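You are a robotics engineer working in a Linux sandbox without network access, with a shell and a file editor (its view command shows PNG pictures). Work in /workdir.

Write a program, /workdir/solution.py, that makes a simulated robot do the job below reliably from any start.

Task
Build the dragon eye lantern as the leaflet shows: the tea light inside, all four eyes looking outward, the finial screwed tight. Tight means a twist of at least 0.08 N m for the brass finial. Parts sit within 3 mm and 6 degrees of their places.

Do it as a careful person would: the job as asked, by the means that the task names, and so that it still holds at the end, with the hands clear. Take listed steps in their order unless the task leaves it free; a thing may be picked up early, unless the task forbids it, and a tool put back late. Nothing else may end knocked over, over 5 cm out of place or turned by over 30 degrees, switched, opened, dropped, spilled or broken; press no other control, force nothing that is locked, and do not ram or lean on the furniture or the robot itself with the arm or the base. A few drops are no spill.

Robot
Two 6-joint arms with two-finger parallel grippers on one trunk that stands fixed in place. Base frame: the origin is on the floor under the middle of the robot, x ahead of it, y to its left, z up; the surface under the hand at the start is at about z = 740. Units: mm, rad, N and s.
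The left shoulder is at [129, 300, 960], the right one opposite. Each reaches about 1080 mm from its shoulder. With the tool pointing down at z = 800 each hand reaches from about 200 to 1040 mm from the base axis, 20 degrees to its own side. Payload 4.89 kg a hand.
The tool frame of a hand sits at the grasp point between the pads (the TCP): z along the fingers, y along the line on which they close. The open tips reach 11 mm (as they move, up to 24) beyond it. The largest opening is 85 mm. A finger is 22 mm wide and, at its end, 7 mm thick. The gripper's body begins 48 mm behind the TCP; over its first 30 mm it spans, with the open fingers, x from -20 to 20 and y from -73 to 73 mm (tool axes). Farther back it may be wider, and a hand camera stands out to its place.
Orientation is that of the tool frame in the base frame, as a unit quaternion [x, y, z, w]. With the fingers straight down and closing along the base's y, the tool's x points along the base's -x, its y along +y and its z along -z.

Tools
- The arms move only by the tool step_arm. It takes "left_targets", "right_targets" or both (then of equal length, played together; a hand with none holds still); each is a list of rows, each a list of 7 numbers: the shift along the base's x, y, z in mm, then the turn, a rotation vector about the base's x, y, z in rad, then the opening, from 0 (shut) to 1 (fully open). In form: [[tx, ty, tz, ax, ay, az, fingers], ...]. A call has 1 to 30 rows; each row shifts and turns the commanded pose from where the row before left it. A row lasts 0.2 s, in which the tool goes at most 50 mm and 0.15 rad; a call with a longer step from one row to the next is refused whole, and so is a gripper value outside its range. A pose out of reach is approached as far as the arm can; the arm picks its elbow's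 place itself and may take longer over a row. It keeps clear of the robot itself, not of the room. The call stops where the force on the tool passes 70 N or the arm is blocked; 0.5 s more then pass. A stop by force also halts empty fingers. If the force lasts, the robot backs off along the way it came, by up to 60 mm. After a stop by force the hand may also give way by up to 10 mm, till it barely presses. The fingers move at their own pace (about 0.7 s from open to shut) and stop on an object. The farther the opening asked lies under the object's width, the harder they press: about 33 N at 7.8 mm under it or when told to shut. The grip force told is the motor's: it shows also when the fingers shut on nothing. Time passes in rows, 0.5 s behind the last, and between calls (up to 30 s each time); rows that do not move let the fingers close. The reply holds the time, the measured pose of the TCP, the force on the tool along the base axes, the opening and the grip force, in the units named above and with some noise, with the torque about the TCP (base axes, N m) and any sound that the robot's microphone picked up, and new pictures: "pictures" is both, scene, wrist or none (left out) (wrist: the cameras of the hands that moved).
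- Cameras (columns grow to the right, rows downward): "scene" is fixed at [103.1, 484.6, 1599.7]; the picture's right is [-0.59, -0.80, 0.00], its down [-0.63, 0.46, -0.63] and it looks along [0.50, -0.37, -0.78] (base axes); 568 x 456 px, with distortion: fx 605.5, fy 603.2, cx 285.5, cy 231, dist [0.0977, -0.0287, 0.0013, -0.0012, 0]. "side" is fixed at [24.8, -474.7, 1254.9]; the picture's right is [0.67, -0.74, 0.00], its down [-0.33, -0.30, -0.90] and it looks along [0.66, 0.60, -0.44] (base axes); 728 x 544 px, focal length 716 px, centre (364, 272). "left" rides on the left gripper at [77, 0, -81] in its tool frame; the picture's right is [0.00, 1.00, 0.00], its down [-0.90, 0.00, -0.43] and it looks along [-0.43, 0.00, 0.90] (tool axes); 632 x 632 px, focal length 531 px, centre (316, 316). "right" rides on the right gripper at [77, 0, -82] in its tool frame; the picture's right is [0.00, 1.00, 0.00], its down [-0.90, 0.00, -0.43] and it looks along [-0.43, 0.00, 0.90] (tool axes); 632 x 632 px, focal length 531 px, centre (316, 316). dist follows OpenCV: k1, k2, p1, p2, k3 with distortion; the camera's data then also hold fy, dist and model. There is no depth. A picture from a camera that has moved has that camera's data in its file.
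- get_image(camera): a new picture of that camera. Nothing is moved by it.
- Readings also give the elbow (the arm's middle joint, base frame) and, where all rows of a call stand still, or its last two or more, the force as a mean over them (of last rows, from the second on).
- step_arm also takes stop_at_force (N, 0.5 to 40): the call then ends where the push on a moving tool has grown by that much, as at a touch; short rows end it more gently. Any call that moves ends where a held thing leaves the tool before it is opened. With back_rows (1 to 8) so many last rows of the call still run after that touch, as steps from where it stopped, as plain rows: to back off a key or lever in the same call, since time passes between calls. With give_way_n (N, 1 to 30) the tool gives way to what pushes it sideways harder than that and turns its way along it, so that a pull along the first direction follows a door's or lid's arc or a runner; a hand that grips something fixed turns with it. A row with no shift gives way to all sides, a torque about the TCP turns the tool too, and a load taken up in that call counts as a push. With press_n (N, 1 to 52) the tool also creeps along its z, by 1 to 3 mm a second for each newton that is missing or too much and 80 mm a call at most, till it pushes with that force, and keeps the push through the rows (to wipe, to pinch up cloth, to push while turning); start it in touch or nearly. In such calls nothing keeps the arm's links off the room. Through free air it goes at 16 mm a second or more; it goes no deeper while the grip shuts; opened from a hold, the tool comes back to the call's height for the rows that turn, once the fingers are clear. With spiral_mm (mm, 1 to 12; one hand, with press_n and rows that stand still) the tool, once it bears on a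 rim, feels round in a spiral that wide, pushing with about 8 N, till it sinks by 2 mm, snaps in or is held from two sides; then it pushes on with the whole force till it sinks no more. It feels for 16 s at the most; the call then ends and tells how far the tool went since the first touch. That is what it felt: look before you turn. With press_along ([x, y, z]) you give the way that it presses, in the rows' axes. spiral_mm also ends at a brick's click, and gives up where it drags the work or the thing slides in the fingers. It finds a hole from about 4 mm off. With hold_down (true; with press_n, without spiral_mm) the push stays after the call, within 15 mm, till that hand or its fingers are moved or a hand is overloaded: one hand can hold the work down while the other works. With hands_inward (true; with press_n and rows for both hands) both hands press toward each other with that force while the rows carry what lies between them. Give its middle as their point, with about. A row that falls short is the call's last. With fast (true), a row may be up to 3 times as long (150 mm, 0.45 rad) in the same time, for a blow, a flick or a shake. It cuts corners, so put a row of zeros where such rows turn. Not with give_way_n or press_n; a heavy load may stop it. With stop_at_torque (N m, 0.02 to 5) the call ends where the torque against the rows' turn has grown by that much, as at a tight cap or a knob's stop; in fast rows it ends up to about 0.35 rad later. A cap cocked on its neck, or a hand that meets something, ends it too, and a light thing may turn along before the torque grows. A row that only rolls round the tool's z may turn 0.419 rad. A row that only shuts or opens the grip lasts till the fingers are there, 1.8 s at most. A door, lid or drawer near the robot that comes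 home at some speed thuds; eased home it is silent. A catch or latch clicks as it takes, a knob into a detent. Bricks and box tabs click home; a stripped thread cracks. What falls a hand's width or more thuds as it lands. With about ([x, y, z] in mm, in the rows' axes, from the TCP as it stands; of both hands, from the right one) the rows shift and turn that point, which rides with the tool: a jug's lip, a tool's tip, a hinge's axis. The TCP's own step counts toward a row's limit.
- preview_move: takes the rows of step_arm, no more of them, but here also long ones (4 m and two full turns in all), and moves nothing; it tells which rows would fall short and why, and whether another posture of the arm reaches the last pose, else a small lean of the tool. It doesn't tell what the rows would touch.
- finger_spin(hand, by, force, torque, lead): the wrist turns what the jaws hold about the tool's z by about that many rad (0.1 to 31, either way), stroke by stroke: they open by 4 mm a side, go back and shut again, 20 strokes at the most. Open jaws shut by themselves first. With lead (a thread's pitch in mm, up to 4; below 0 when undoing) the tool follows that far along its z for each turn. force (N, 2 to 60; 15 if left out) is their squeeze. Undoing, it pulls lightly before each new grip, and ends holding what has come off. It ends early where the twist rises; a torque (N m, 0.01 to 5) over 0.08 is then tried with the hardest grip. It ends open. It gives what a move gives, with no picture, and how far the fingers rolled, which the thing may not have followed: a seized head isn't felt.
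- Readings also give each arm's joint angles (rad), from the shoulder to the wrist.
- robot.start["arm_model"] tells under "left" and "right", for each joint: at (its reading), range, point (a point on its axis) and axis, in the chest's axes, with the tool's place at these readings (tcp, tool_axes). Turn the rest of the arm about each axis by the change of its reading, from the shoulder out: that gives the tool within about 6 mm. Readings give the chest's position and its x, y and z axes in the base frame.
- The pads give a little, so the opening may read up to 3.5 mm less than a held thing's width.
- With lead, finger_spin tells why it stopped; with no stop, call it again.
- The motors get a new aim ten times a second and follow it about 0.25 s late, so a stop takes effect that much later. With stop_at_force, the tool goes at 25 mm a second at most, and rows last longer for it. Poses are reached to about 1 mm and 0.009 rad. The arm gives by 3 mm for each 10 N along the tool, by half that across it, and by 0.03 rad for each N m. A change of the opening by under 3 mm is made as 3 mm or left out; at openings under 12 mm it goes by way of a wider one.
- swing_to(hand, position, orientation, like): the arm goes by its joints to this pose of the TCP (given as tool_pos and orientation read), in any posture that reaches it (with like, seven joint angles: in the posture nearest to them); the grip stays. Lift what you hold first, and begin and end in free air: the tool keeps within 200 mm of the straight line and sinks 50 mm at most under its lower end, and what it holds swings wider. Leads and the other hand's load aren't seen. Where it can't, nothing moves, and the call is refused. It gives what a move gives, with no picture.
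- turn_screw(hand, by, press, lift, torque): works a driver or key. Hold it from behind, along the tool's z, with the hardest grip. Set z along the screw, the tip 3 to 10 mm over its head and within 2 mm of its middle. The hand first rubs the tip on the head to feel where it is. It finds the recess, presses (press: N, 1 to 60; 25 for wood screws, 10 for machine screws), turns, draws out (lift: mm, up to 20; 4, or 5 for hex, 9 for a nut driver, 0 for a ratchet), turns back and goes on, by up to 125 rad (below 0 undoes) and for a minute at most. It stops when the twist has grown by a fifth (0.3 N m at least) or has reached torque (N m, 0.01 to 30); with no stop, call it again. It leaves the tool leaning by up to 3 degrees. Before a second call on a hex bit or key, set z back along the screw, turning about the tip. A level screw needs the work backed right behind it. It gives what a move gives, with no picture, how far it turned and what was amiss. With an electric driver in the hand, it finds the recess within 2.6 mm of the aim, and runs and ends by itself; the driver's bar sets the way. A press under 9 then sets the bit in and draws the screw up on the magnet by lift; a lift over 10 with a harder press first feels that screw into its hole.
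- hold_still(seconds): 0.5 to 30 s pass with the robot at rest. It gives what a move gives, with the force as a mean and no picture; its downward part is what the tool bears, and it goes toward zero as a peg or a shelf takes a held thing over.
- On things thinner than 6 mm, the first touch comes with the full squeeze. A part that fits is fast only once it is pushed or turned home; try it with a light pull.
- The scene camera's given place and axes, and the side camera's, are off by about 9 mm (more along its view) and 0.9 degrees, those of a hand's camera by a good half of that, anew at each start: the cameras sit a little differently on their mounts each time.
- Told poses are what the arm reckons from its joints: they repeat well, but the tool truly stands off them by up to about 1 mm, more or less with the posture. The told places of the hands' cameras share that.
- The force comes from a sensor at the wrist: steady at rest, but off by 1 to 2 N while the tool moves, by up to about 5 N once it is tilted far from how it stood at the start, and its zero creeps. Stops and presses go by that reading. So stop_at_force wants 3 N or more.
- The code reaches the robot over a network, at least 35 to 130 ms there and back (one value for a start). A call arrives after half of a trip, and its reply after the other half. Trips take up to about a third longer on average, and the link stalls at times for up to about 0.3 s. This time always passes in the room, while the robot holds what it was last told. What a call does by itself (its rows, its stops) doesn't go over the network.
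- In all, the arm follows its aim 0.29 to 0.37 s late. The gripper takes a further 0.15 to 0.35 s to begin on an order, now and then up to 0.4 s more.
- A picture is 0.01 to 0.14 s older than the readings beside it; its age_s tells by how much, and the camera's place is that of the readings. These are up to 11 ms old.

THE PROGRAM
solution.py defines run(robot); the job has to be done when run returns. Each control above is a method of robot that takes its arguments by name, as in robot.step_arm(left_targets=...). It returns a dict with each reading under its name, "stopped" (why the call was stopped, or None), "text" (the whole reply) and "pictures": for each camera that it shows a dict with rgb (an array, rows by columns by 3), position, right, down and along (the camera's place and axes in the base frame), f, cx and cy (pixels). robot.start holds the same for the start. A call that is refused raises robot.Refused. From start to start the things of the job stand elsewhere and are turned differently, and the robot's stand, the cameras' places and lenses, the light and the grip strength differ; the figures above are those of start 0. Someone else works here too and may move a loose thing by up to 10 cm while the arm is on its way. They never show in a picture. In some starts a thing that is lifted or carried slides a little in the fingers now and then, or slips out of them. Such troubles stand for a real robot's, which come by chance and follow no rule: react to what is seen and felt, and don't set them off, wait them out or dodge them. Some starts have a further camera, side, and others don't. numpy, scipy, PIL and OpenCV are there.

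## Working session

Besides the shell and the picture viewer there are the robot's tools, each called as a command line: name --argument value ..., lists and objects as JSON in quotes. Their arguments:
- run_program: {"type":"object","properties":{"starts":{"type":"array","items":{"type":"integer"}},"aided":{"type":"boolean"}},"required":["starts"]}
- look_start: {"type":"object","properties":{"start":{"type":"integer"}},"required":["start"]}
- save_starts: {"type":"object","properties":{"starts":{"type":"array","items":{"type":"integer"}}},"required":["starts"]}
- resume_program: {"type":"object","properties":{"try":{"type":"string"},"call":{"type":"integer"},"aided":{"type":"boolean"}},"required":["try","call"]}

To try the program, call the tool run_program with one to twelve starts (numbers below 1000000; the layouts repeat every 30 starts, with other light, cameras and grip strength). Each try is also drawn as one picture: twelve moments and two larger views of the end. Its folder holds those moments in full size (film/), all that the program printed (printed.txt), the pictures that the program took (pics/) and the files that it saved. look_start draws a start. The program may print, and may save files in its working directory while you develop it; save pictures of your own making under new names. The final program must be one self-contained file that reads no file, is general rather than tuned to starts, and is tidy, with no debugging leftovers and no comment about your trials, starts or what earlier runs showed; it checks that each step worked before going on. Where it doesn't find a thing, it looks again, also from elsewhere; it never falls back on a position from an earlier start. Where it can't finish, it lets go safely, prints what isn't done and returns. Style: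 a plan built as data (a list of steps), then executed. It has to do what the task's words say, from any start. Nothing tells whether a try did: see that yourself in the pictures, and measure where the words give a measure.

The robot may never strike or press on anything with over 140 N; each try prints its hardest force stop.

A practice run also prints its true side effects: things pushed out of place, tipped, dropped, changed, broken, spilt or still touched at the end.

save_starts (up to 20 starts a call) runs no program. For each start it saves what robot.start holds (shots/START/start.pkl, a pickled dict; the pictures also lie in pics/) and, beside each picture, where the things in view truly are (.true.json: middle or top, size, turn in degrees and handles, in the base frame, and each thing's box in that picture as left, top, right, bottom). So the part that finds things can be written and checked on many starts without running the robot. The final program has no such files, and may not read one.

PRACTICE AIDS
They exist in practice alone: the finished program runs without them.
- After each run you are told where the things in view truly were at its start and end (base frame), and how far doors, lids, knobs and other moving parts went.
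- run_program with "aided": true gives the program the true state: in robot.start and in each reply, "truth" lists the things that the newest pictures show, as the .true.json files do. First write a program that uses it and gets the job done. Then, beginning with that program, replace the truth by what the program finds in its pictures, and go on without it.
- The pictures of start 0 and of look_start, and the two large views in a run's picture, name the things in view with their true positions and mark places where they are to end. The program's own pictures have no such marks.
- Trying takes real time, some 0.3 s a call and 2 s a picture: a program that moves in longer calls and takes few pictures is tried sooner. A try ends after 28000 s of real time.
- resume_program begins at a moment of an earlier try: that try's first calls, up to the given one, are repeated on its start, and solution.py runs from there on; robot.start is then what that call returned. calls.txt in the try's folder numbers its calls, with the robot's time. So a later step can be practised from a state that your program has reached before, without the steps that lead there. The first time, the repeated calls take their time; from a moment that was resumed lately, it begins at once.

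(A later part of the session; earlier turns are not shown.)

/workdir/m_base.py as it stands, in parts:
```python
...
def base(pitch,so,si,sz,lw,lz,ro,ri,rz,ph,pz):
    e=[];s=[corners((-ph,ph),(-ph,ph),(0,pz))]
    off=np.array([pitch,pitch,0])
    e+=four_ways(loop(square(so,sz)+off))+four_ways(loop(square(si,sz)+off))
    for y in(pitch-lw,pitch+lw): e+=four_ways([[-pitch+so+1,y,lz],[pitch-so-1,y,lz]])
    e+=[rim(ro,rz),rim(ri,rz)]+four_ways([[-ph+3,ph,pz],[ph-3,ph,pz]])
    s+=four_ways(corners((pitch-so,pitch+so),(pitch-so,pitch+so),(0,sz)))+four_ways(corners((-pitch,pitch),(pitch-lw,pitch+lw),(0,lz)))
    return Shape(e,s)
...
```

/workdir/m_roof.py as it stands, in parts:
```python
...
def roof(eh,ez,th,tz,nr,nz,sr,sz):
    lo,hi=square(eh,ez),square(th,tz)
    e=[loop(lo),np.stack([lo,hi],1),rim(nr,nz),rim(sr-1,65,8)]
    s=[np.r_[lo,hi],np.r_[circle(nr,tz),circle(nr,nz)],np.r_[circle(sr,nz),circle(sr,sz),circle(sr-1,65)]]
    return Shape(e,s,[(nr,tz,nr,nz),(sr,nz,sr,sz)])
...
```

run_program --starts '[164,165,166,167,168,169,170,171,172,173,174,175]'

```text
start 164: the program ran to its end; ended at 772 s after 363 calls; force stops 0; side effects: none; picture: runs/066_start164/film.png
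truly, at the start (base frame, mm): lantern base middle [644.0, 214.0, 754.0], turned -177.0 degrees; electric tea light middle [503.0, 225.0, 761.0], turned 38.0 degrees; grooved post middle [534.0, 66.0, 802.0], turned -96.0 degrees; eye pane middle [473.0, 397.0, 793.0], turned -65.0 degrees; grooved post middle [582.0, 61.0, 802.0], turned -96.0 degrees; eye pane middle [518.0, 418.0, 793.0], turned -65.0 degrees; grooved post middle [630.0, 56.0, 802.0], turned -96.0 degrees; eye pane middle [563.0, 439.0, 793.0], turned -65.0 degrees; grooved post middle [677.0, 51.0, 802.0], turned -96.0 degrees; eye pane middle [608.0, 461.0, 793.0], turned -65.0 degrees; lantern roof middle [523.0, -109.0, 772.0], turned 56.0 degrees; brass finial middle [461.0, 298.0, 755.0], turned -49.0 degrees; post holder middle [606.0, 59.0, 753.0], turned -96.0 degrees; pane holder middle [546.0, 431.0, 753.0], turned -65.0 degrees; spacer pillar middle [530.0, -265.0, 776.0], turned -90.0 degrees; nylon bush middle [478.0, -256.0, 761.0], turned -90.0 degrees
truly, at the end (base frame, mm): lantern base middle [644.0, 214.0, 754.0], turned -177.0 degrees; electric tea light middle [644.0, 214.0, 773.0], turned 39.0 degrees; grooved post middle [684.0, 258.0, 802.0], turned -87.0 degrees; eye pane middle [646.0, 168.0, 809.0], turned 3.0 degrees; grooved post middle [600.0, 254.0, 802.0], turned -87.0 degrees; eye pane middle [642.0, 259.0, 809.0], turned -178.0 degrees; grooved post middle [688.0, 174.0, 802.0], turned -87.0 degrees; eye pane middle [598.0, 212.0, 809.0], turned -87.0 degrees; grooved post middle [604.0, 170.0, 802.0], turned -87.0 degrees; eye pane middle [690.0, 216.0, 809.0], turned 93.0 degrees; lantern roof middle [644.0, 214.0, 877.0], turned 92.0 degrees; brass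 finial middle [644.0, 214.0, 914.0], turned -86.0 degrees; leaflet middle [858.0, 295.0, 873.0], turned -99.0 degrees; post holder middle [606.0, 59.0, 753.0], turned -96.0 degrees; thick washer middle [478.0, -394.0, 759.0], turned -90.0 degrees; bridge bar middle [425.0, -570.0, 744.0], turned -88.0 degrees
Trouble: the tea light was moved.
The lantern is built; the finial took a twist of 0.37 N m.

start 165: the program ran to its end; ended at 769 s after 367 calls; force stops 0; side effects: none; picture: runs/066_start165/film.png
truly, at the start (base frame, mm): lantern base middle [577.0, 102.0, 754.0], turned 69.0 degrees; electric tea light middle [469.0, -158.0, 761.0], turned 133.0 degrees; grooved post middle [457.0, -77.0, 802.0], turned -70.0 degrees; eye pane middle [578.0, 314.0, 793.0], turned -79.0 degrees; grooved post middle [502.0, -60.0, 802.0], turned -70.0 degrees; eye pane middle [627.0, 323.0, 793.0], turned -79.0 degrees; grooved post middle [547.0, -43.0, 802.0], turned -70.0 degrees; eye pane middle [676.0, 332.0, 793.0], turned -79.0 degrees; grooved post middle [592.0, -27.0, 802.0], turned -70.0 degrees; eye pane middle [726.0, 342.0, 793.0], turned -79.0 degrees; lantern roof middle [664.0, -195.0, 772.0], turned 94.0 degrees; brass finial middle [463.0, 248.0, 755.0], turned -2.0 degrees; post holder middle [525.0, -52.0, 753.0], turned -70.0 degrees; pane holder middle [657.0, 329.0, 753.0], turned -79.0 degrees; spacer pillar middle [580.0, -365.0, 776.0], turned -90.0 degrees; nylon bush middle [528.0, -356.0, 761.0], turned -90.0 degrees
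truly, at the end (base frame, mm): lantern base middle [577.0, 102.0, 754.0], turned 68.0 degrees; electric tea light middle [577.0, 101.0, 773.0], turned -163.0 degrees; grooved post middle [522.0, 79.0, 802.0], turned -112.0 degrees; eye pane middle [560.0, 59.0, 809.0], turned -23.0 degrees; grooved post middle [632.0, 125.0, 802.0], turned -112.0 degrees; eye pane middle [594.0, 144.0, 809.0], turned 158.0 degrees; grooved post middle [554.0, 156.0, 802.0], turned -113.0 degrees; eye pane middle [620.0, 85.0, 809.0], turned 68.0 degrees; grooved post middle [600.0, 47.0, 802.0], turned -23.0 degrees; eye pane middle [535.0, 119.0, 809.0], turned -112.0 degrees; lantern roof middle [577.0, 102.0, 877.0], turned 68.0 degrees; brass finial middle [577.0, 102.0, 914.0], turned -16.0 degrees; post holder middle [525.0, -52.0, 753.0], turned -70.0 degrees; thick washer middle [528.0, -494.0, 759.0], turned -90.0 degrees; pane holder middle [657.0, 329.0, 753.0], turned -79.0 degrees; thick washer middle [528.0, -448.0, 759.0], turned -90.0 degrees
The lantern is built; the finial took a twist of 0.21 N m.

start 166: the program ran to its end; ended at 756 s after 374 calls; force stops 0; side effects: none; picture: runs/066_start166/film.png
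truly, at the start (base frame, mm): lantern base middle [568.0, 141.0, 754.0], turned -5.0 degrees; electric tea light middle [401.0, 38.0, 761.0], turned -49.0 degrees; grooved post middle [528.0, -31.0, 802.0], turned -69.0 degrees; eye pane middle [458.0, 380.0, 793.0], turned -104.0 degrees; grooved post middle [573.0, -13.0, 802.0], turned -69.0 degrees; eye pane middle [506.0, 368.0, 793.0], turned -104.0 degrees; grooved post middle [618.0, 4.0, 802.0], turned -69.0 degrees; eye pane middle [555.0, 356.0, 793.0], turned -104.0 degrees; grooved post middle [662.0, 22.0, 802.0], turned -69.0 degrees; eye pane middle [603.0, 344.0, 793.0], turned -104.0 degrees; lantern roof middle [516.0, -178.0, 772.0], turned 11.0 degrees; brass finial middle [441.0, 116.0, 755.0], turned -23.0 degrees; post holder middle [595.0, -5.0, 753.0], turned -69.0 degrees; pane holder middle [536.0, 361.0, 753.0], turned -104.0 degrees; spacer pillar middle [530.0, -315.0, 776.0], turned -90.0 degrees; nylon bush middle [478.0, -306.0, 761.0], turned -90.0 degrees
truly, at the end (base frame, mm): lantern base middle [568.0, 141.0, 754.0], turned -6.0 degrees; electric tea light middle [568.0, 141.0, 773.0], turned -60.0 degrees; grooved post middle [614.0, 178.0, 802.0], turned -96.0 degrees; eye pane middle [573.0, 186.0, 809.0], turned 174.0 degrees; grooved post middle [530.0, 186.0, 802.0], turned -96.0 degrees; eye pane middle [563.0, 95.0, 809.0], turned -6.0 degrees; grooved post middle [605.0, 95.0, 802.0], turned -95.0 degrees; eye pane middle [613.0, 136.0, 809.0], turned 84.0 degrees; grooved post middle [522.0, 103.0, 802.0], turned -7.0 degrees; eye pane middle [522.0, 145.0, 809.0], turned -96.0 degrees; lantern roof middle [568.0, 140.0, 877.0], turned 84.0 degrees; brass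 finial middle [568.0, 140.0, 914.0], turned -41.0 degrees; post holder middle [595.0, -5.0, 753.0], turned -69.0 degrees; thick washer middle [478.0, -444.0, 759.0], turned -90.0 degrees; thick washer middle [478.0, -398.0, 759.0], turned -90.0 degrees; centring pin middle [530.0, -435.0, 768.0], turned -90.0 degrees
The lantern is built; the finial took a twist of 0.21 N m.

start 167: the program ran to its end; ended at 881 s after 362 calls; force stops 0; side effects: none; picture: runs/066_start167/film.png
truly, at the start (base frame, mm): lantern base middle [652.0, 129.0, 754.0], turned -63.0 degrees; electric tea light middle [636.0, -108.0, 761.0], turned 131.0 degrees; grooved post middle [513.0, -18.0, 802.0], turned -88.0 degrees; eye pane middle [531.0, 312.0, 793.0], turned -63.0 degrees; grooved post middle [561.0, -17.0, 802.0], turned -88.0 degrees; eye pane middle [575.0, 335.0, 793.0], turned -63.0 degrees; grooved post middle [609.0, -15.0, 802.0], turned -88.0 degrees; eye pane middle [620.0, 358.0, 793.0], turned -63.0 degrees; grooved post middle [657.0, -14.0, 802.0], turned -88.0 degrees; eye pane middle [664.0, 380.0, 793.0], turned -63.0 degrees; lantern roof middle [633.0, -228.0, 772.0], turned -113.0 degrees; brass finial middle [755.0, 350.0, 755.0], turned 86.0 degrees; post holder middle [585.0, -16.0, 753.0], turned -88.0 degrees; pane holder middle [602.0, 349.0, 753.0], turned -63.0 degrees; leaflet middle [889.0, 82.0, 873.0], turned -78.0 degrees; spacer pillar middle [580.0, -365.0, 776.0], turned -90.0 degrees
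truly, at the end (base frame, mm): lantern base middle [652.0, 129.0, 754.0], turned -63.0 degrees; electric tea light middle [652.0, 128.0, 773.0], turned 55.0 degrees; grooved post middle [670.0, 185.0, 802.0], turned -63.0 degrees; eye pane middle [673.0, 88.0, 809.0], turned 27.0 degrees; grooved post middle [596.0, 147.0, 802.0], turned -63.0 degrees; eye pane middle [612.0, 108.0, 810.0], turned -63.0 degrees; grooved post middle [709.0, 111.0, 802.0], turned -62.0 degrees; eye pane middle [632.0, 169.0, 809.0], turned -153.0 degrees; grooved post middle [634.0, 72.0, 802.0], turned -153.0 degrees; eye pane middle [693.0, 149.0, 809.0], turned 117.0 degrees; lantern roof middle [653.0, 128.0, 877.0], turned -63.0 degrees; brass finial middle [653.0, 128.0, 914.0], turned 88.0 degrees; leaflet middle [889.0, 82.0, 873.0], turned -78.0 degrees; post holder middle [585.0, -16.0, 753.0], turned -88.0 degrees; pane holder middle [602.0, 349.0, 753.0], turned -63.0 degrees; thick washer middle [528.0, -494.0, 759.0], turned -90.0 degrees
The lantern is built; the finial took a twist of 0.31 N m.

start 168: the program ran to its end; ended at 847 s after 442 calls; force stops 0; side effects: none; picture: runs/066_start168/film.png
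truly, at the start (base frame, mm): lantern base middle [585.0, 152.0, 754.0], turned 157.0 degrees; electric tea light middle [415.0, 147.0, 761.0], turned 169.0 degrees; grooved post middle [423.0, -41.0, 802.0], turned -66.0 degrees; eye pane middle [393.0, 296.0, 793.0], turned -88.0 degrees; grooved post middle [467.0, -22.0, 802.0], turned -66.0 degrees; eye pane middle [443.0, 298.0, 793.0], turned -88.0 degrees; grooved post middle [511.0, -2.0, 802.0], turned -66.0 degrees; eye pane middle [493.0, 300.0, 793.0], turned -88.0 degrees; grooved post middle [555.0, 17.0, 802.0], turned -66.0 degrees; eye pane middle [543.0, 302.0, 793.0], turned -88.0 degrees; lantern roof middle [402.0, -229.0, 772.0], turned -166.0 degrees; brass finial middle [596.0, 403.0, 755.0], turned -127.0 degrees; post holder middle [489.0, -12.0, 753.0], turned -66.0 degrees; pane holder middle [473.0, 299.0, 753.0], turned -88.0 degrees; leaflet middle [823.0, 128.0, 873.0], turned -77.0 degrees; spacer pillar middle [480.0, -365.0, 776.0], turned -90.0 degrees
truly, at the end (base frame, mm): lantern base middle [586.0, 152.0, 754.0], turned 156.0 degrees; electric tea light middle [586.0, 152.0, 773.0], turned -150.0 degrees; grooved post middle [607.0, 97.0, 802.0], turned -114.0 degrees; eye pane middle [567.0, 110.0, 809.0], turned -23.0 degrees; grooved post middle [530.0, 131.0, 802.0], turned -114.0 degrees; eye pane middle [604.0, 194.0, 809.0], turned 156.0 degrees; grooved post middle [641.0, 174.0, 802.0], turned -114.0 degrees; eye pane middle [544.0, 171.0, 809.0], turned -114.0 degrees; grooved post middle [564.0, 208.0, 802.0], turned -24.0 degrees; eye pane middle [627.0, 134.0, 809.0], turned 66.0 degrees; lantern roof middle [585.0, 152.0, 876.0], turned -114.0 degrees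; brass finial middle [585.0, 152.0, 914.0], turned -145.0 degrees; leaflet middle [823.0, 128.0, 873.0], turned -77.0 degrees; thick washer middle [428.0, -494.0, 759.0], turned -90.0 degrees; centring pin middle [480.0, -485.0, 768.0], turned -90.0 degrees; thick washer middle [428.0, -448.0, 759.0], turned -90.0 degrees
The lantern is built; the finial took a twist of 0.21 N m.

start 169: the program ran to its end; ended at 815 s after 378 calls; force stops 0; side effects: none; picture: runs/066_start169/film.png
truly, at the start (base frame, mm): lantern base middle [758.0, 149.0, 754.0], turned 63.0 degrees; electric tea light middle [831.0, -46.0, 761.0], turned 58.0 degrees; grooved post middle [613.0, 21.0, 802.0], turned -105.0 degrees; eye pane middle [565.0, 304.0, 793.0], turned -69.0 degrees; grooved post middle [659.0, 8.0, 802.0], turned -105.0 degrees; eye pane middle [612.0, 322.0, 793.0], turned -69.0 degrees; grooved post middle [705.0, -5.0, 802.0], turned -105.0 degrees; eye pane middle [658.0, 340.0, 793.0], turned -69.0 degrees; grooved post middle [752.0, -18.0, 802.0], turned -105.0 degrees; eye pane middle [705.0, 358.0, 793.0], turned -69.0 degrees; lantern roof middle [639.0, -228.0, 772.0], turned -168.0 degrees; brass finial middle [853.0, 322.0, 755.0], turned 171.0 degrees; post holder middle [682.0, 1.0, 753.0], turned -105.0 degrees; nylon bush middle [628.0, -356.0, 761.0], turned -90.0 degrees; spacer pillar middle [680.0, -365.0, 776.0], turned -90.0 degrees; pane holder middle [640.0, 333.0, 753.0], turned -69.0 degrees
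truly, at the end (base frame, mm): lantern base middle [758.0, 149.0, 754.0], turned 62.0 degrees; electric tea light middle [758.0, 149.0, 773.0], turned 126.0 degrees; grooved post middle [776.0, 92.0, 802.0], turned -117.0 degrees; eye pane middle [736.0, 109.0, 809.0], turned -28.0 degrees; grooved post middle [701.0, 132.0, 802.0], turned -118.0 degrees; eye pane middle [780.0, 190.0, 809.0], turned 152.0 degrees; grooved post middle [815.0, 167.0, 802.0], turned -119.0 degrees; eye pane middle [798.0, 128.0, 809.0], turned 62.0 degrees; grooved post middle [740.0, 206.0, 802.0], turned -117.0 degrees; eye pane middle [717.0, 171.0, 809.0], turned -118.0 degrees; lantern roof middle [758.0, 149.0, 877.0], turned -118.0 degrees; brass finial middle [758.0, 149.0, 914.0], turned 149.0 degrees; post holder middle [682.0, 1.0, 753.0], turned -105.0 degrees; pane holder middle [640.0, 333.0, 753.0], turned -69.0 degrees; leaflet middle [1029.0, 11.0, 873.0], turned -78.0 degrees; thick washer middle [628.0, -494.0, 759.0], turned -90.0 degrees
The lantern is built; the finial took a twist of 0.24 N m.

start 170: the program ran to its end; ended at 779 s after 357 calls; force stops 0; side effects: none; picture: runs/066_start170/film.png
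truly, at the start (base frame, mm): lantern base middle [718.0, 175.0, 754.0], turned -86.0 degrees; electric tea light middle [569.0, -194.0, 761.0], turned 12.0 degrees; grooved post middle [503.0, 62.0, 802.0], turned -94.0 degrees; eye pane middle [600.0, 341.0, 793.0], turned -96.0 degrees; grooved post middle [551.0, 59.0, 802.0], turned -94.0 degrees; eye pane middle [649.0, 336.0, 793.0], turned -96.0 degrees; grooved post middle [599.0, 55.0, 802.0], turned -94.0 degrees; eye pane middle [699.0, 331.0, 793.0], turned -96.0 degrees; grooved post middle [647.0, 52.0, 802.0], turned -94.0 degrees; eye pane middle [749.0, 326.0, 793.0], turned -96.0 degrees; lantern roof middle [568.0, -50.0, 772.0], turned -5.0 degrees; brass finial middle [609.0, 138.0, 755.0], turned -117.0 degrees; post holder middle [575.0, 57.0, 753.0], turned -94.0 degrees; nylon bush middle [578.0, -356.0, 761.0], turned -90.0 degrees; spacer pillar middle [630.0, -365.0, 776.0], turned -90.0 degrees; nylon bush middle [578.0, -402.0, 761.0], turned -90.0 degrees
truly, at the end (base frame, mm): lantern base middle [718.0, 175.0, 754.0], turned -86.0 degrees; electric tea light middle [718.0, 176.0, 773.0], turned 20.0 degrees; grooved post middle [758.0, 220.0, 802.0], turned -87.0 degrees; eye pane middle [716.0, 221.0, 809.0], turned -177.0 degrees; grooved post middle [674.0, 215.0, 802.0], turned -87.0 degrees; eye pane middle [721.0, 130.0, 809.0], turned 3.0 degrees; grooved post middle [763.0, 136.0, 802.0], turned -86.0 degrees; eye pane middle [764.0, 178.0, 809.0], turned 93.0 degrees; grooved post middle [679.0, 131.0, 802.0], turned -87.0 degrees; eye pane middle [673.0, 173.0, 809.0], turned -87.0 degrees; lantern roof middle [719.0, 175.0, 876.0], turned 3.0 degrees; brass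 finial middle [719.0, 175.0, 914.0], turned -176.0 degrees; leaflet middle [942.0, 204.0, 873.0], turned -102.0 degrees; pane holder middle [680.0, 333.0, 753.0], turned -96.0 degrees; post holder middle [575.0, 57.0, 753.0], turned -94.0 degrees; thick washer middle [578.0, -494.0, 759.0], turned -90.0 degrees
The lantern is built; the finial took a twist of 0.19 N m.

start 171: the program ran to its end; ended at 818 s after 358 calls; force stops 0; side effects: none; picture: runs/066_start171/film.png
truly, at the start (base frame, mm): lantern base middle [543.0, 145.0, 754.0], turned 179.0 degrees; electric tea light middle [419.0, 136.0, 761.0], turned -47.0 degrees; grooved post middle [425.0, 44.0, 802.0], turned -90.0 degrees; eye pane middle [501.0, 296.0, 793.0], turned -68.0 degrees; grooved post middle [473.0, 43.0, 802.0], turned -90.0 degrees; eye pane middle [547.0, 316.0, 793.0], turned -68.0 degrees; grooved post middle [521.0, 43.0, 802.0], turned -90.0 degrees; eye pane middle [593.0, 335.0, 793.0], turned -68.0 degrees; grooved post middle [569.0, 43.0, 802.0], turned -90.0 degrees; eye pane middle [639.0, 354.0, 793.0], turned -68.0 degrees; lantern roof middle [482.0, -69.0, 772.0], turned 19.0 degrees; brass finial middle [400.0, 479.0, 755.0], turned 136.0 degrees; pane holder middle [575.0, 327.0, 753.0], turned -68.0 degrees; post holder middle [497.0, 43.0, 753.0], turned -90.0 degrees; leaflet middle [885.0, 52.0, 873.0], turned -81.0 degrees; spacer pillar middle [530.0, -315.0, 776.0], turned -90.0 degrees
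truly, at the end (base frame, mm): lantern base middle [543.0, 145.0, 754.0], turned 179.0 degrees; electric tea light middle [543.0, 145.0, 773.0], turned -48.0 degrees; grooved post middle [586.0, 186.0, 802.0], turned -91.0 degrees; eye pane middle [542.0, 99.0, 809.0], turned -1.0 degrees; grooved post middle [502.0, 188.0, 802.0], turned -91.0 degrees; eye pane middle [545.0, 190.0, 809.0], turned 178.0 degrees; grooved post middle [500.0, 104.0, 802.0], turned -92.0 degrees; eye pane middle [498.0, 146.0, 809.0], turned -91.0 degrees; grooved post middle [584.0, 102.0, 802.0], turned -91.0 degrees; eye pane middle [589.0, 143.0, 809.0], turned 89.0 degrees; lantern roof middle [544.0, 144.0, 877.0], turned 89.0 degrees; brass finial middle [544.0, 144.0, 914.0], turned 88.0 degrees; post holder middle [497.0, 43.0, 753.0], turned -90.0 degrees; pane holder middle [575.0, 327.0, 753.0], turned -68.0 degrees; thick washer middle [478.0, -444.0, 759.0], turned -90.0 degrees; thick washer middle [478.0, -398.0, 759.0], turned -90.0 degrees
The lantern is built; the finial took a twist of 0.18 N m.

start 172: the program ran to its end; ended at 862 s after 401 calls; force stops 0; side effects: none; picture: runs/066_start172/film.png
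truly, at the start (base frame, mm): lantern base middle [561.0, 130.0, 754.0], turned -106.0 degrees; electric tea light middle [514.0, -23.0, 761.0], turned 128.0 degrees; grooved post middle [593.0, -17.0, 802.0], turned -82.0 degrees; eye pane middle [558.0, 313.0, 793.0], turned -79.0 degrees; grooved post middle [640.0, -11.0, 802.0], turned -82.0 degrees; eye pane middle [607.0, 322.0, 793.0], turned -79.0 degrees; grooved post middle [688.0, -5.0, 802.0], turned -82.0 degrees; eye pane middle [656.0, 332.0, 793.0], turned -79.0 degrees; grooved post middle [735.0, 2.0, 802.0], turned -82.0 degrees; eye pane middle [705.0, 342.0, 793.0], turned -79.0 degrees; lantern roof middle [638.0, -182.0, 772.0], turned 96.0 degrees; brass finial middle [774.0, 171.0, 755.0], turned -61.0 degrees; post holder middle [664.0, -8.0, 753.0], turned -82.0 degrees; pane holder middle [637.0, 328.0, 753.0], turned -79.0 degrees; spacer pillar middle [580.0, -365.0, 776.0], turned -90.0 degrees; nylon bush middle [528.0, -356.0, 761.0], turned -90.0 degrees
truly, at the end (base frame, mm): lantern base middle [561.0, 130.0, 754.0], turned -106.0 degrees; electric tea light middle [562.0, 130.0, 773.0], turned 79.0 degrees; grooved post middle [613.0, 159.0, 802.0], turned -106.0 degrees; eye pane middle [548.0, 86.0, 809.0], turned -16.0 degrees; grooved post middle [532.0, 182.0, 802.0], turned -107.0 degrees; eye pane middle [574.0, 174.0, 809.0], turned 164.0 degrees; grooved post middle [590.0, 78.0, 802.0], turned -107.0 degrees; eye pane middle [517.0, 143.0, 809.0], turned -106.0 degrees; grooved post middle [509.0, 101.0, 802.0], turned -106.0 degrees; eye pane middle [605.0, 117.0, 809.0], turned 74.0 degrees; lantern roof middle [561.0, 129.0, 876.0], turned 74.0 degrees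; brass finial middle [561.0, 129.0, 914.0], turned -72.0 degrees; post holder middle [664.0, -8.0, 753.0], turned -82.0 degrees; pane holder middle [636.0, 328.0, 753.0], turned -79.0 degrees; thick washer middle [528.0, -494.0, 759.0], turned -90.0 degrees; thick washer middle [528.0, -448.0, 759.0], turned -90.0 degrees
Trouble: the tea light was moved.
Trouble: the pane slipped out of the fingers.
The lantern is built; the finial took a twist of 0.22 N m.

start 173: the program ran to its end; ended at 844 s after 423 calls; force stops 0; side effects: none; picture: runs/066_start173/film.png
truly, at the start (base frame, mm): lantern base middle [702.0, 233.0, 754.0], turned -82.0 degrees; electric tea light middle [590.0, -81.0, 761.0], turned 156.0 degrees; grooved post middle [507.0, 109.0, 802.0], turned -92.0 degrees; eye pane middle [619.0, 369.0, 793.0], turned -78.0 degrees; grooved post middle [555.0, 107.0, 802.0], turned -92.0 degrees; eye pane middle [668.0, 380.0, 793.0], turned -78.0 degrees; grooved post middle [603.0, 105.0, 802.0], turned -92.0 degrees; eye pane middle [717.0, 390.0, 793.0], turned -78.0 degrees; grooved post middle [651.0, 103.0, 802.0], turned -92.0 degrees; eye pane middle [766.0, 400.0, 793.0], turned -78.0 degrees; lantern roof middle [715.0, -32.0, 772.0], turned 40.0 degrees; brass finial middle [530.0, 402.0, 755.0], turned 2.0 degrees; post holder middle [579.0, 106.0, 753.0], turned -92.0 degrees; nylon bush middle [578.0, -256.0, 761.0], turned -90.0 degrees; spacer pillar middle [630.0, -265.0, 776.0], turned -90.0 degrees; nylon bush middle [578.0, -302.0, 761.0], turned -90.0 degrees
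truly, at the end (base frame, mm): lantern base middle [702.0, 233.0, 754.0], turned -82.0 degrees; electric tea light middle [702.0, 233.0, 773.0], turned 162.0 degrees; grooved post middle [737.0, 280.0, 802.0], turned -82.0 degrees; eye pane middle [696.0, 278.0, 809.0], turned -172.0 degrees; grooved post middle [654.0, 269.0, 802.0], turned -83.0 degrees; eye pane middle [708.0, 187.0, 809.0], turned 8.0 degrees; grooved post middle [749.0, 197.0, 802.0], turned -83.0 degrees; eye pane middle [656.0, 227.0, 809.0], turned -82.0 degrees; grooved post middle [666.0, 185.0, 802.0], turned -82.0 degrees; eye pane middle [747.0, 239.0, 809.0], turned 98.0 degrees; lantern roof middle [702.0, 233.0, 876.0], turned 98.0 degrees; brass finial middle [702.0, 233.0, 914.0], turned -44.0 degrees; leaflet middle [925.0, 125.0, 873.0], turned -89.0 degrees; pane holder middle [697.0, 386.0, 753.0], turned -78.0 degrees; post holder middle [579.0, 106.0, 753.0], turned -92.0 degrees; bridge bar middle [525.0, -570.0, 744.0], turned -88.0 degrees
Trouble: the finial was moved.
The lantern is built; the finial took a twist of 0.20 N m.

start 174: the program ran to its end; ended at 816 s after 428 calls; force stops 0; side effects: none; picture: runs/066_start174/film.png
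truly, at the start (base frame, mm): lantern base middle [409.0, 126.0, 754.0], turned 72.0 degrees; electric tea light middle [743.0, -130.0, 761.0], turned 144.0 degrees; grooved post middle [344.0, -17.0, 802.0], turned -94.0 degrees; eye pane middle [392.0, 303.0, 793.0], turned -87.0 degrees; grooved post middle [392.0, -21.0, 802.0], turned -94.0 degrees; eye pane middle [442.0, 305.0, 793.0], turned -87.0 degrees; grooved post middle [440.0, -24.0, 802.0], turned -94.0 degrees; eye pane middle [492.0, 307.0, 793.0], turned -87.0 degrees; grooved post middle [488.0, -28.0, 802.0], turned -94.0 degrees; eye pane middle [542.0, 310.0, 793.0], turned -87.0 degrees; lantern roof middle [448.0, -223.0, 772.0], turned -2.0 degrees; brass finial middle [572.0, 208.0, 755.0], turned -174.0 degrees; post holder middle [416.0, -22.0, 753.0], turned -94.0 degrees; pane holder middle [473.0, 306.0, 753.0], turned -87.0 degrees; leaflet middle [837.0, 189.0, 873.0], turned -98.0 degrees
truly, at the end (base frame, mm): lantern base middle [409.0, 126.0, 754.0], turned 71.0 degrees; electric tea light middle [409.0, 126.0, 773.0], turned 111.0 degrees; grooved post middle [462.0, 152.0, 802.0], turned -109.0 degrees; eye pane middle [424.0, 169.0, 809.0], turned 161.0 degrees; grooved post middle [383.0, 180.0, 802.0], turned -109.0 degrees; eye pane middle [395.0, 83.0, 809.0], turned -19.0 degrees; grooved post middle [435.0, 73.0, 802.0], turned -109.0 degrees; eye pane middle [452.0, 111.0, 809.0], turned 71.0 degrees; grooved post middle [356.0, 100.0, 802.0], turned -109.0 degrees; eye pane middle [366.0, 141.0, 809.0], turned -109.0 degrees; lantern roof middle [408.0, 126.0, 877.0], turned 72.0 degrees; brass finial middle [408.0, 126.0, 914.0], turned -168.0 degrees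; post holder middle [416.0, -22.0, 753.0], turned -94.0 degrees; thick washer middle [428.0, -494.0, 759.0], turned -90.0 degrees; centring pin middle [480.0, -485.0, 768.0], turned -90.0 degrees; thick washer middle [428.0, -448.0, 759.0], turned -90.0 degrees
Trouble: the pane slipped out of the fingers.
Trouble: the finial slipped out of the fingers.
The lantern is built; the finial took a twist of 0.19 N m.

start 175: the program ran to its end; ended at 774 s after 357 calls; force stops 0; side effects: none; picture: runs/066_start175/film.png
truly, at the start (base frame, mm): lantern base middle [649.0, 182.0, 754.0], turned -176.0 degrees; electric tea light middle [522.0, -162.0, 761.0], turned 54.0 degrees; grooved post middle [442.0, 31.0, 802.0], turned -80.0 degrees; eye pane middle [533.0, 361.0, 793.0], turned -100.0 degrees; grooved post middle [489.0, 39.0, 802.0], turned -80.0 degrees; eye pane middle [582.0, 352.0, 793.0], turned -100.0 degrees; grooved post middle [536.0, 47.0, 802.0], turned -80.0 degrees; eye pane middle [631.0, 342.0, 793.0], turned -100.0 degrees; grooved post middle [584.0, 55.0, 802.0], turned -80.0 degrees; eye pane middle [680.0, 333.0, 793.0], turned -100.0 degrees; lantern roof middle [679.0, -127.0, 772.0], turned -4.0 degrees; brass finial middle [470.0, 245.0, 755.0], turned 150.0 degrees; post holder middle [513.0, 43.0, 753.0], turned -80.0 degrees; spacer pillar middle [580.0, -315.0, 776.0], turned -90.0 degrees; pane holder middle [612.0, 346.0, 753.0], turned -100.0 degrees; leaflet middle [921.0, 77.0, 873.0], turned -103.0 degrees
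truly, at the end (base frame, mm): lantern base middle [649.0, 182.0, 754.0], turned -177.0 degrees; electric tea light middle [649.0, 181.0, 773.0], turned 45.0 degrees; grooved post middle [689.0, 226.0, 802.0], turned -87.0 degrees; eye pane middle [648.0, 227.0, 809.0], turned -177.0 degrees; grooved post middle [605.0, 221.0, 802.0], turned -87.0 degrees; eye pane middle [652.0, 136.0, 809.0], turned 3.0 degrees; grooved post middle [694.0, 142.0, 802.0], turned -87.0 degrees; eye pane middle [695.0, 183.0, 809.0], turned 93.0 degrees; grooved post middle [609.0, 137.0, 802.0], turned -87.0 degrees; eye pane middle [604.0, 179.0, 809.0], turned -87.0 degrees; lantern roof middle [650.0, 181.0, 877.0], turned 3.0 degrees; brass finial middle [650.0, 181.0, 914.0], turned 147.0 degrees; pane holder middle [611.0, 346.0, 753.0], turned -100.0 degrees; post holder middle [513.0, 43.0, 753.0], turned -80.0 degrees; leaflet middle [921.0, 77.0, 873.0], turned -103.0 degrees; thick washer middle [528.0, -444.0, 759.0], turned -90.0 degrees
The lantern is built; the finial took a twist of 0.21 N m.
```

```bash
cd /workdir && ls runs/066_start174 runs/066_start174/film | head -40; cat > /tmp/chk.py <<'EOF'
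import numpy as np
# start: base(x,y,yaw), light, posts(x,y,yaw), panes(x,y,z,yaw), roof(x,y,z,yaw), finial
D={164:((644,214,-177),(644,214),[(684,258,-87),(600,254,-87),(688,174,-87),(604,170,-87)],[(646,168,809,3),(642,259,809,-178),(598,212,809,-87),(690,216,809,93)],(644,214,877,92),(644,214)),
165:((577,102,68),(577,101),[(522,79,-112),(632,125,-112),(554,156,-113),(600,47,-23)],[(560,59,809,-23),(594,144,809,158),(620,85,809,68),(535,119,809,-112)],(577,102,877,68),(577,102)),
166:((568,141,-6),(568,141),[(614,178,-96),(530,186,-96),(605,95,-95),(522,103,-7)],[(573,186,809,174),(563,95,809,-6),(613,136,809,84),(522,145,809,-96)],(568,140,877,84),(568,140)),
167:((652,129,-63),(652,128),[(670,185,-63),(596,147,-63),(709,111,-62),(634,72,-153)],[(673,88,809,27),(612,108,810,-63),(632,169,809,-153),(693,149,809,117)],(653,128,877,-63),(653,128)),
168:((586,152,156),(586,152),[(607,97,-114),(530,131,-114),(641,174,-114),(564,208,-24)],[(567,110,809,-23),(604,194,809,156),(544,171,809,-114),(627,134,809,66)],(585,152,876,-114),(585,152)),
169:((758,149,62),(758,149),[(776,92,-117),(701,132,-118),(815,167,-119),(740,206,-117)],[(736,109,809,-28),(780,190,809,152),(798,128,809,62),(717,171,809,-118)],(758,149,877,-118),(758,149)),
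170:((718,175,-86),(718,176),[(758,220,-87),(674,215,-87),(763,136,-86),(679,131,-87)],[(716,221,809,-177),(721,130,809,3),(764,178,809,93),(673,173,809,-87)],(719,175,876,3),(719,175)),
171:((543,145,179),(543,145),[(586,186,-91),(502,188,-91),(500,104,-92),(584,102,-91)],[(542,99,809,-1),(545,190,809,178),(498,146,809,-91),(589,143,809,89)],(544,144,877,89),(544,144)),
172:((561,130,-106),(562,130),[(613,159,-106),(532,182,-107),(590,78,-107),(509,101,-106)],[(548,86,809,-16),(574,174,809,164),(517,143,809,-106),(605,117,809,74)],(561,129,876,74),(561,129)),
173:((702,233,-82),(702,233),[(737,280,-82),(654,269,-83),(749,197,-83),(666,185,-82)],[(696,278,809,-172),(708,187,809,8),(656,227,809,-82),(747,239,809,98)],(702,233,876,98),(702,233)),
174:((409,126,71),(409,126),[(462,152,-109),(383,180,-109),(435,73,-109),(356,100,-109)],[(424,169,809,161),(395,83,809,-19),(452,111,809,71),(366,141,809,-109)],(408,126,877,72),(408,126)),
175:((649,182,-177),(649,181),[(689,226,-87),(605,221,-87),(694,142,-87),(609,137,-87)],[(648,227,809,-177),(652,136,809,3),(695,183,809,93),(604,179,809,-87)],(650,181,877,3),(650,181))}
w=lambda a,p:abs((a+p/2)%p-p/2)
for s,(b,l,po,pa,r,f) in D.items():
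    a=np.radians(b[2]);R=np.array([[np.cos(a),np.sin(a)],[-np.sin(a),np.cos(a)]]);loc=lambda p:R@(np.array(p[:2])-b[:2])
    dp=max(np.linalg.norm(abs(loc(p))-42) for p in po)
    dn=max(np.linalg.norm(np.array(p[:2])-b[:2]-45.4*np.array([np.sin(np.radians(p[3])),-np.cos(np.radians(p[3]))])) for p in pa)
    ang=max([w(p[-1]-b[2],90) for p in po+pa+[r]])
    print(s,f'light {np.linalg.norm(loc(l)):.1f} posts {dp:.1f} panes(eye outward) {dn:.1f} roof {np.linalg.norm(loc(r)):.1f} finial {np.linalg.norm(loc(f)):.1f} turn {ang:.0f}', len({round(((p[3]-b[2])%360)/90)%4 for p in pa}),'sides')
EOF
python /tmp/chk.py
```

```text
runs/066_start174:
calls.txt
film
film.png
pics
printed.txt
solution.py

runs/066_start174/film:
00_0s.png
01_49s.png
02_82s.png
03_108s.png
04_142s.png
05_182s.png
06_239s.png
07_297s.png
08_368s.png
09_462s.png
10_641s.png
11_816s.png
164 light 0.0 posts 0.3 panes(eye outward) 0.8 roof 0.0 finial 0.0 turn 1 4 sides
165 light 1.0 posts 0.7 panes(eye outward) 1.4 roof 0.0 finial 0.0 turn 1 4 sides
166 light 0.0 posts 1.3 panes(eye outward) 1.1 roof 1.0 finial 1.0 turn 1 4 sides
167 light 1.0 posts 0.6 panes(eye outward) 0.8 roof 1.4 finial 1.4 turn 1 4 sides
168 light 0.0 posts 0.9 panes(eye outward) 1.3 roof 1.0 finial 1.0 turn 1 4 sides
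169 light 0.0 posts 0.7 panes(eye outward) 1.1 roof 0.0 finial 0.0 turn 1 4 sides
170 light 1.0 posts 1.3 panes(eye outward) 0.9 roof 1.0 finial 1.0 turn 1 4 sides
171 light 0.0 posts 0.4 panes(eye outward) 1.4 roof 1.4 finial 1.4 turn 1 4 sides
172 light 1.0 posts 0.2 panes(eye outward) 0.6 roof 1.0 finial 1.0 turn 1 4 sides
173 light 0.0 posts 0.9 panes(eye outward) 1.1 roof 0.0 finial 0.0 turn 1 4 sides
174 light 0.0 posts 0.6 panes(eye outward) 0.8 roof 1.0 finial 1.0 turn 1 4 sides
175 light 1.0 posts 0.9 panes(eye outward) 1.5 roof 1.4 finial 1.4 turn 0 4 sides
```

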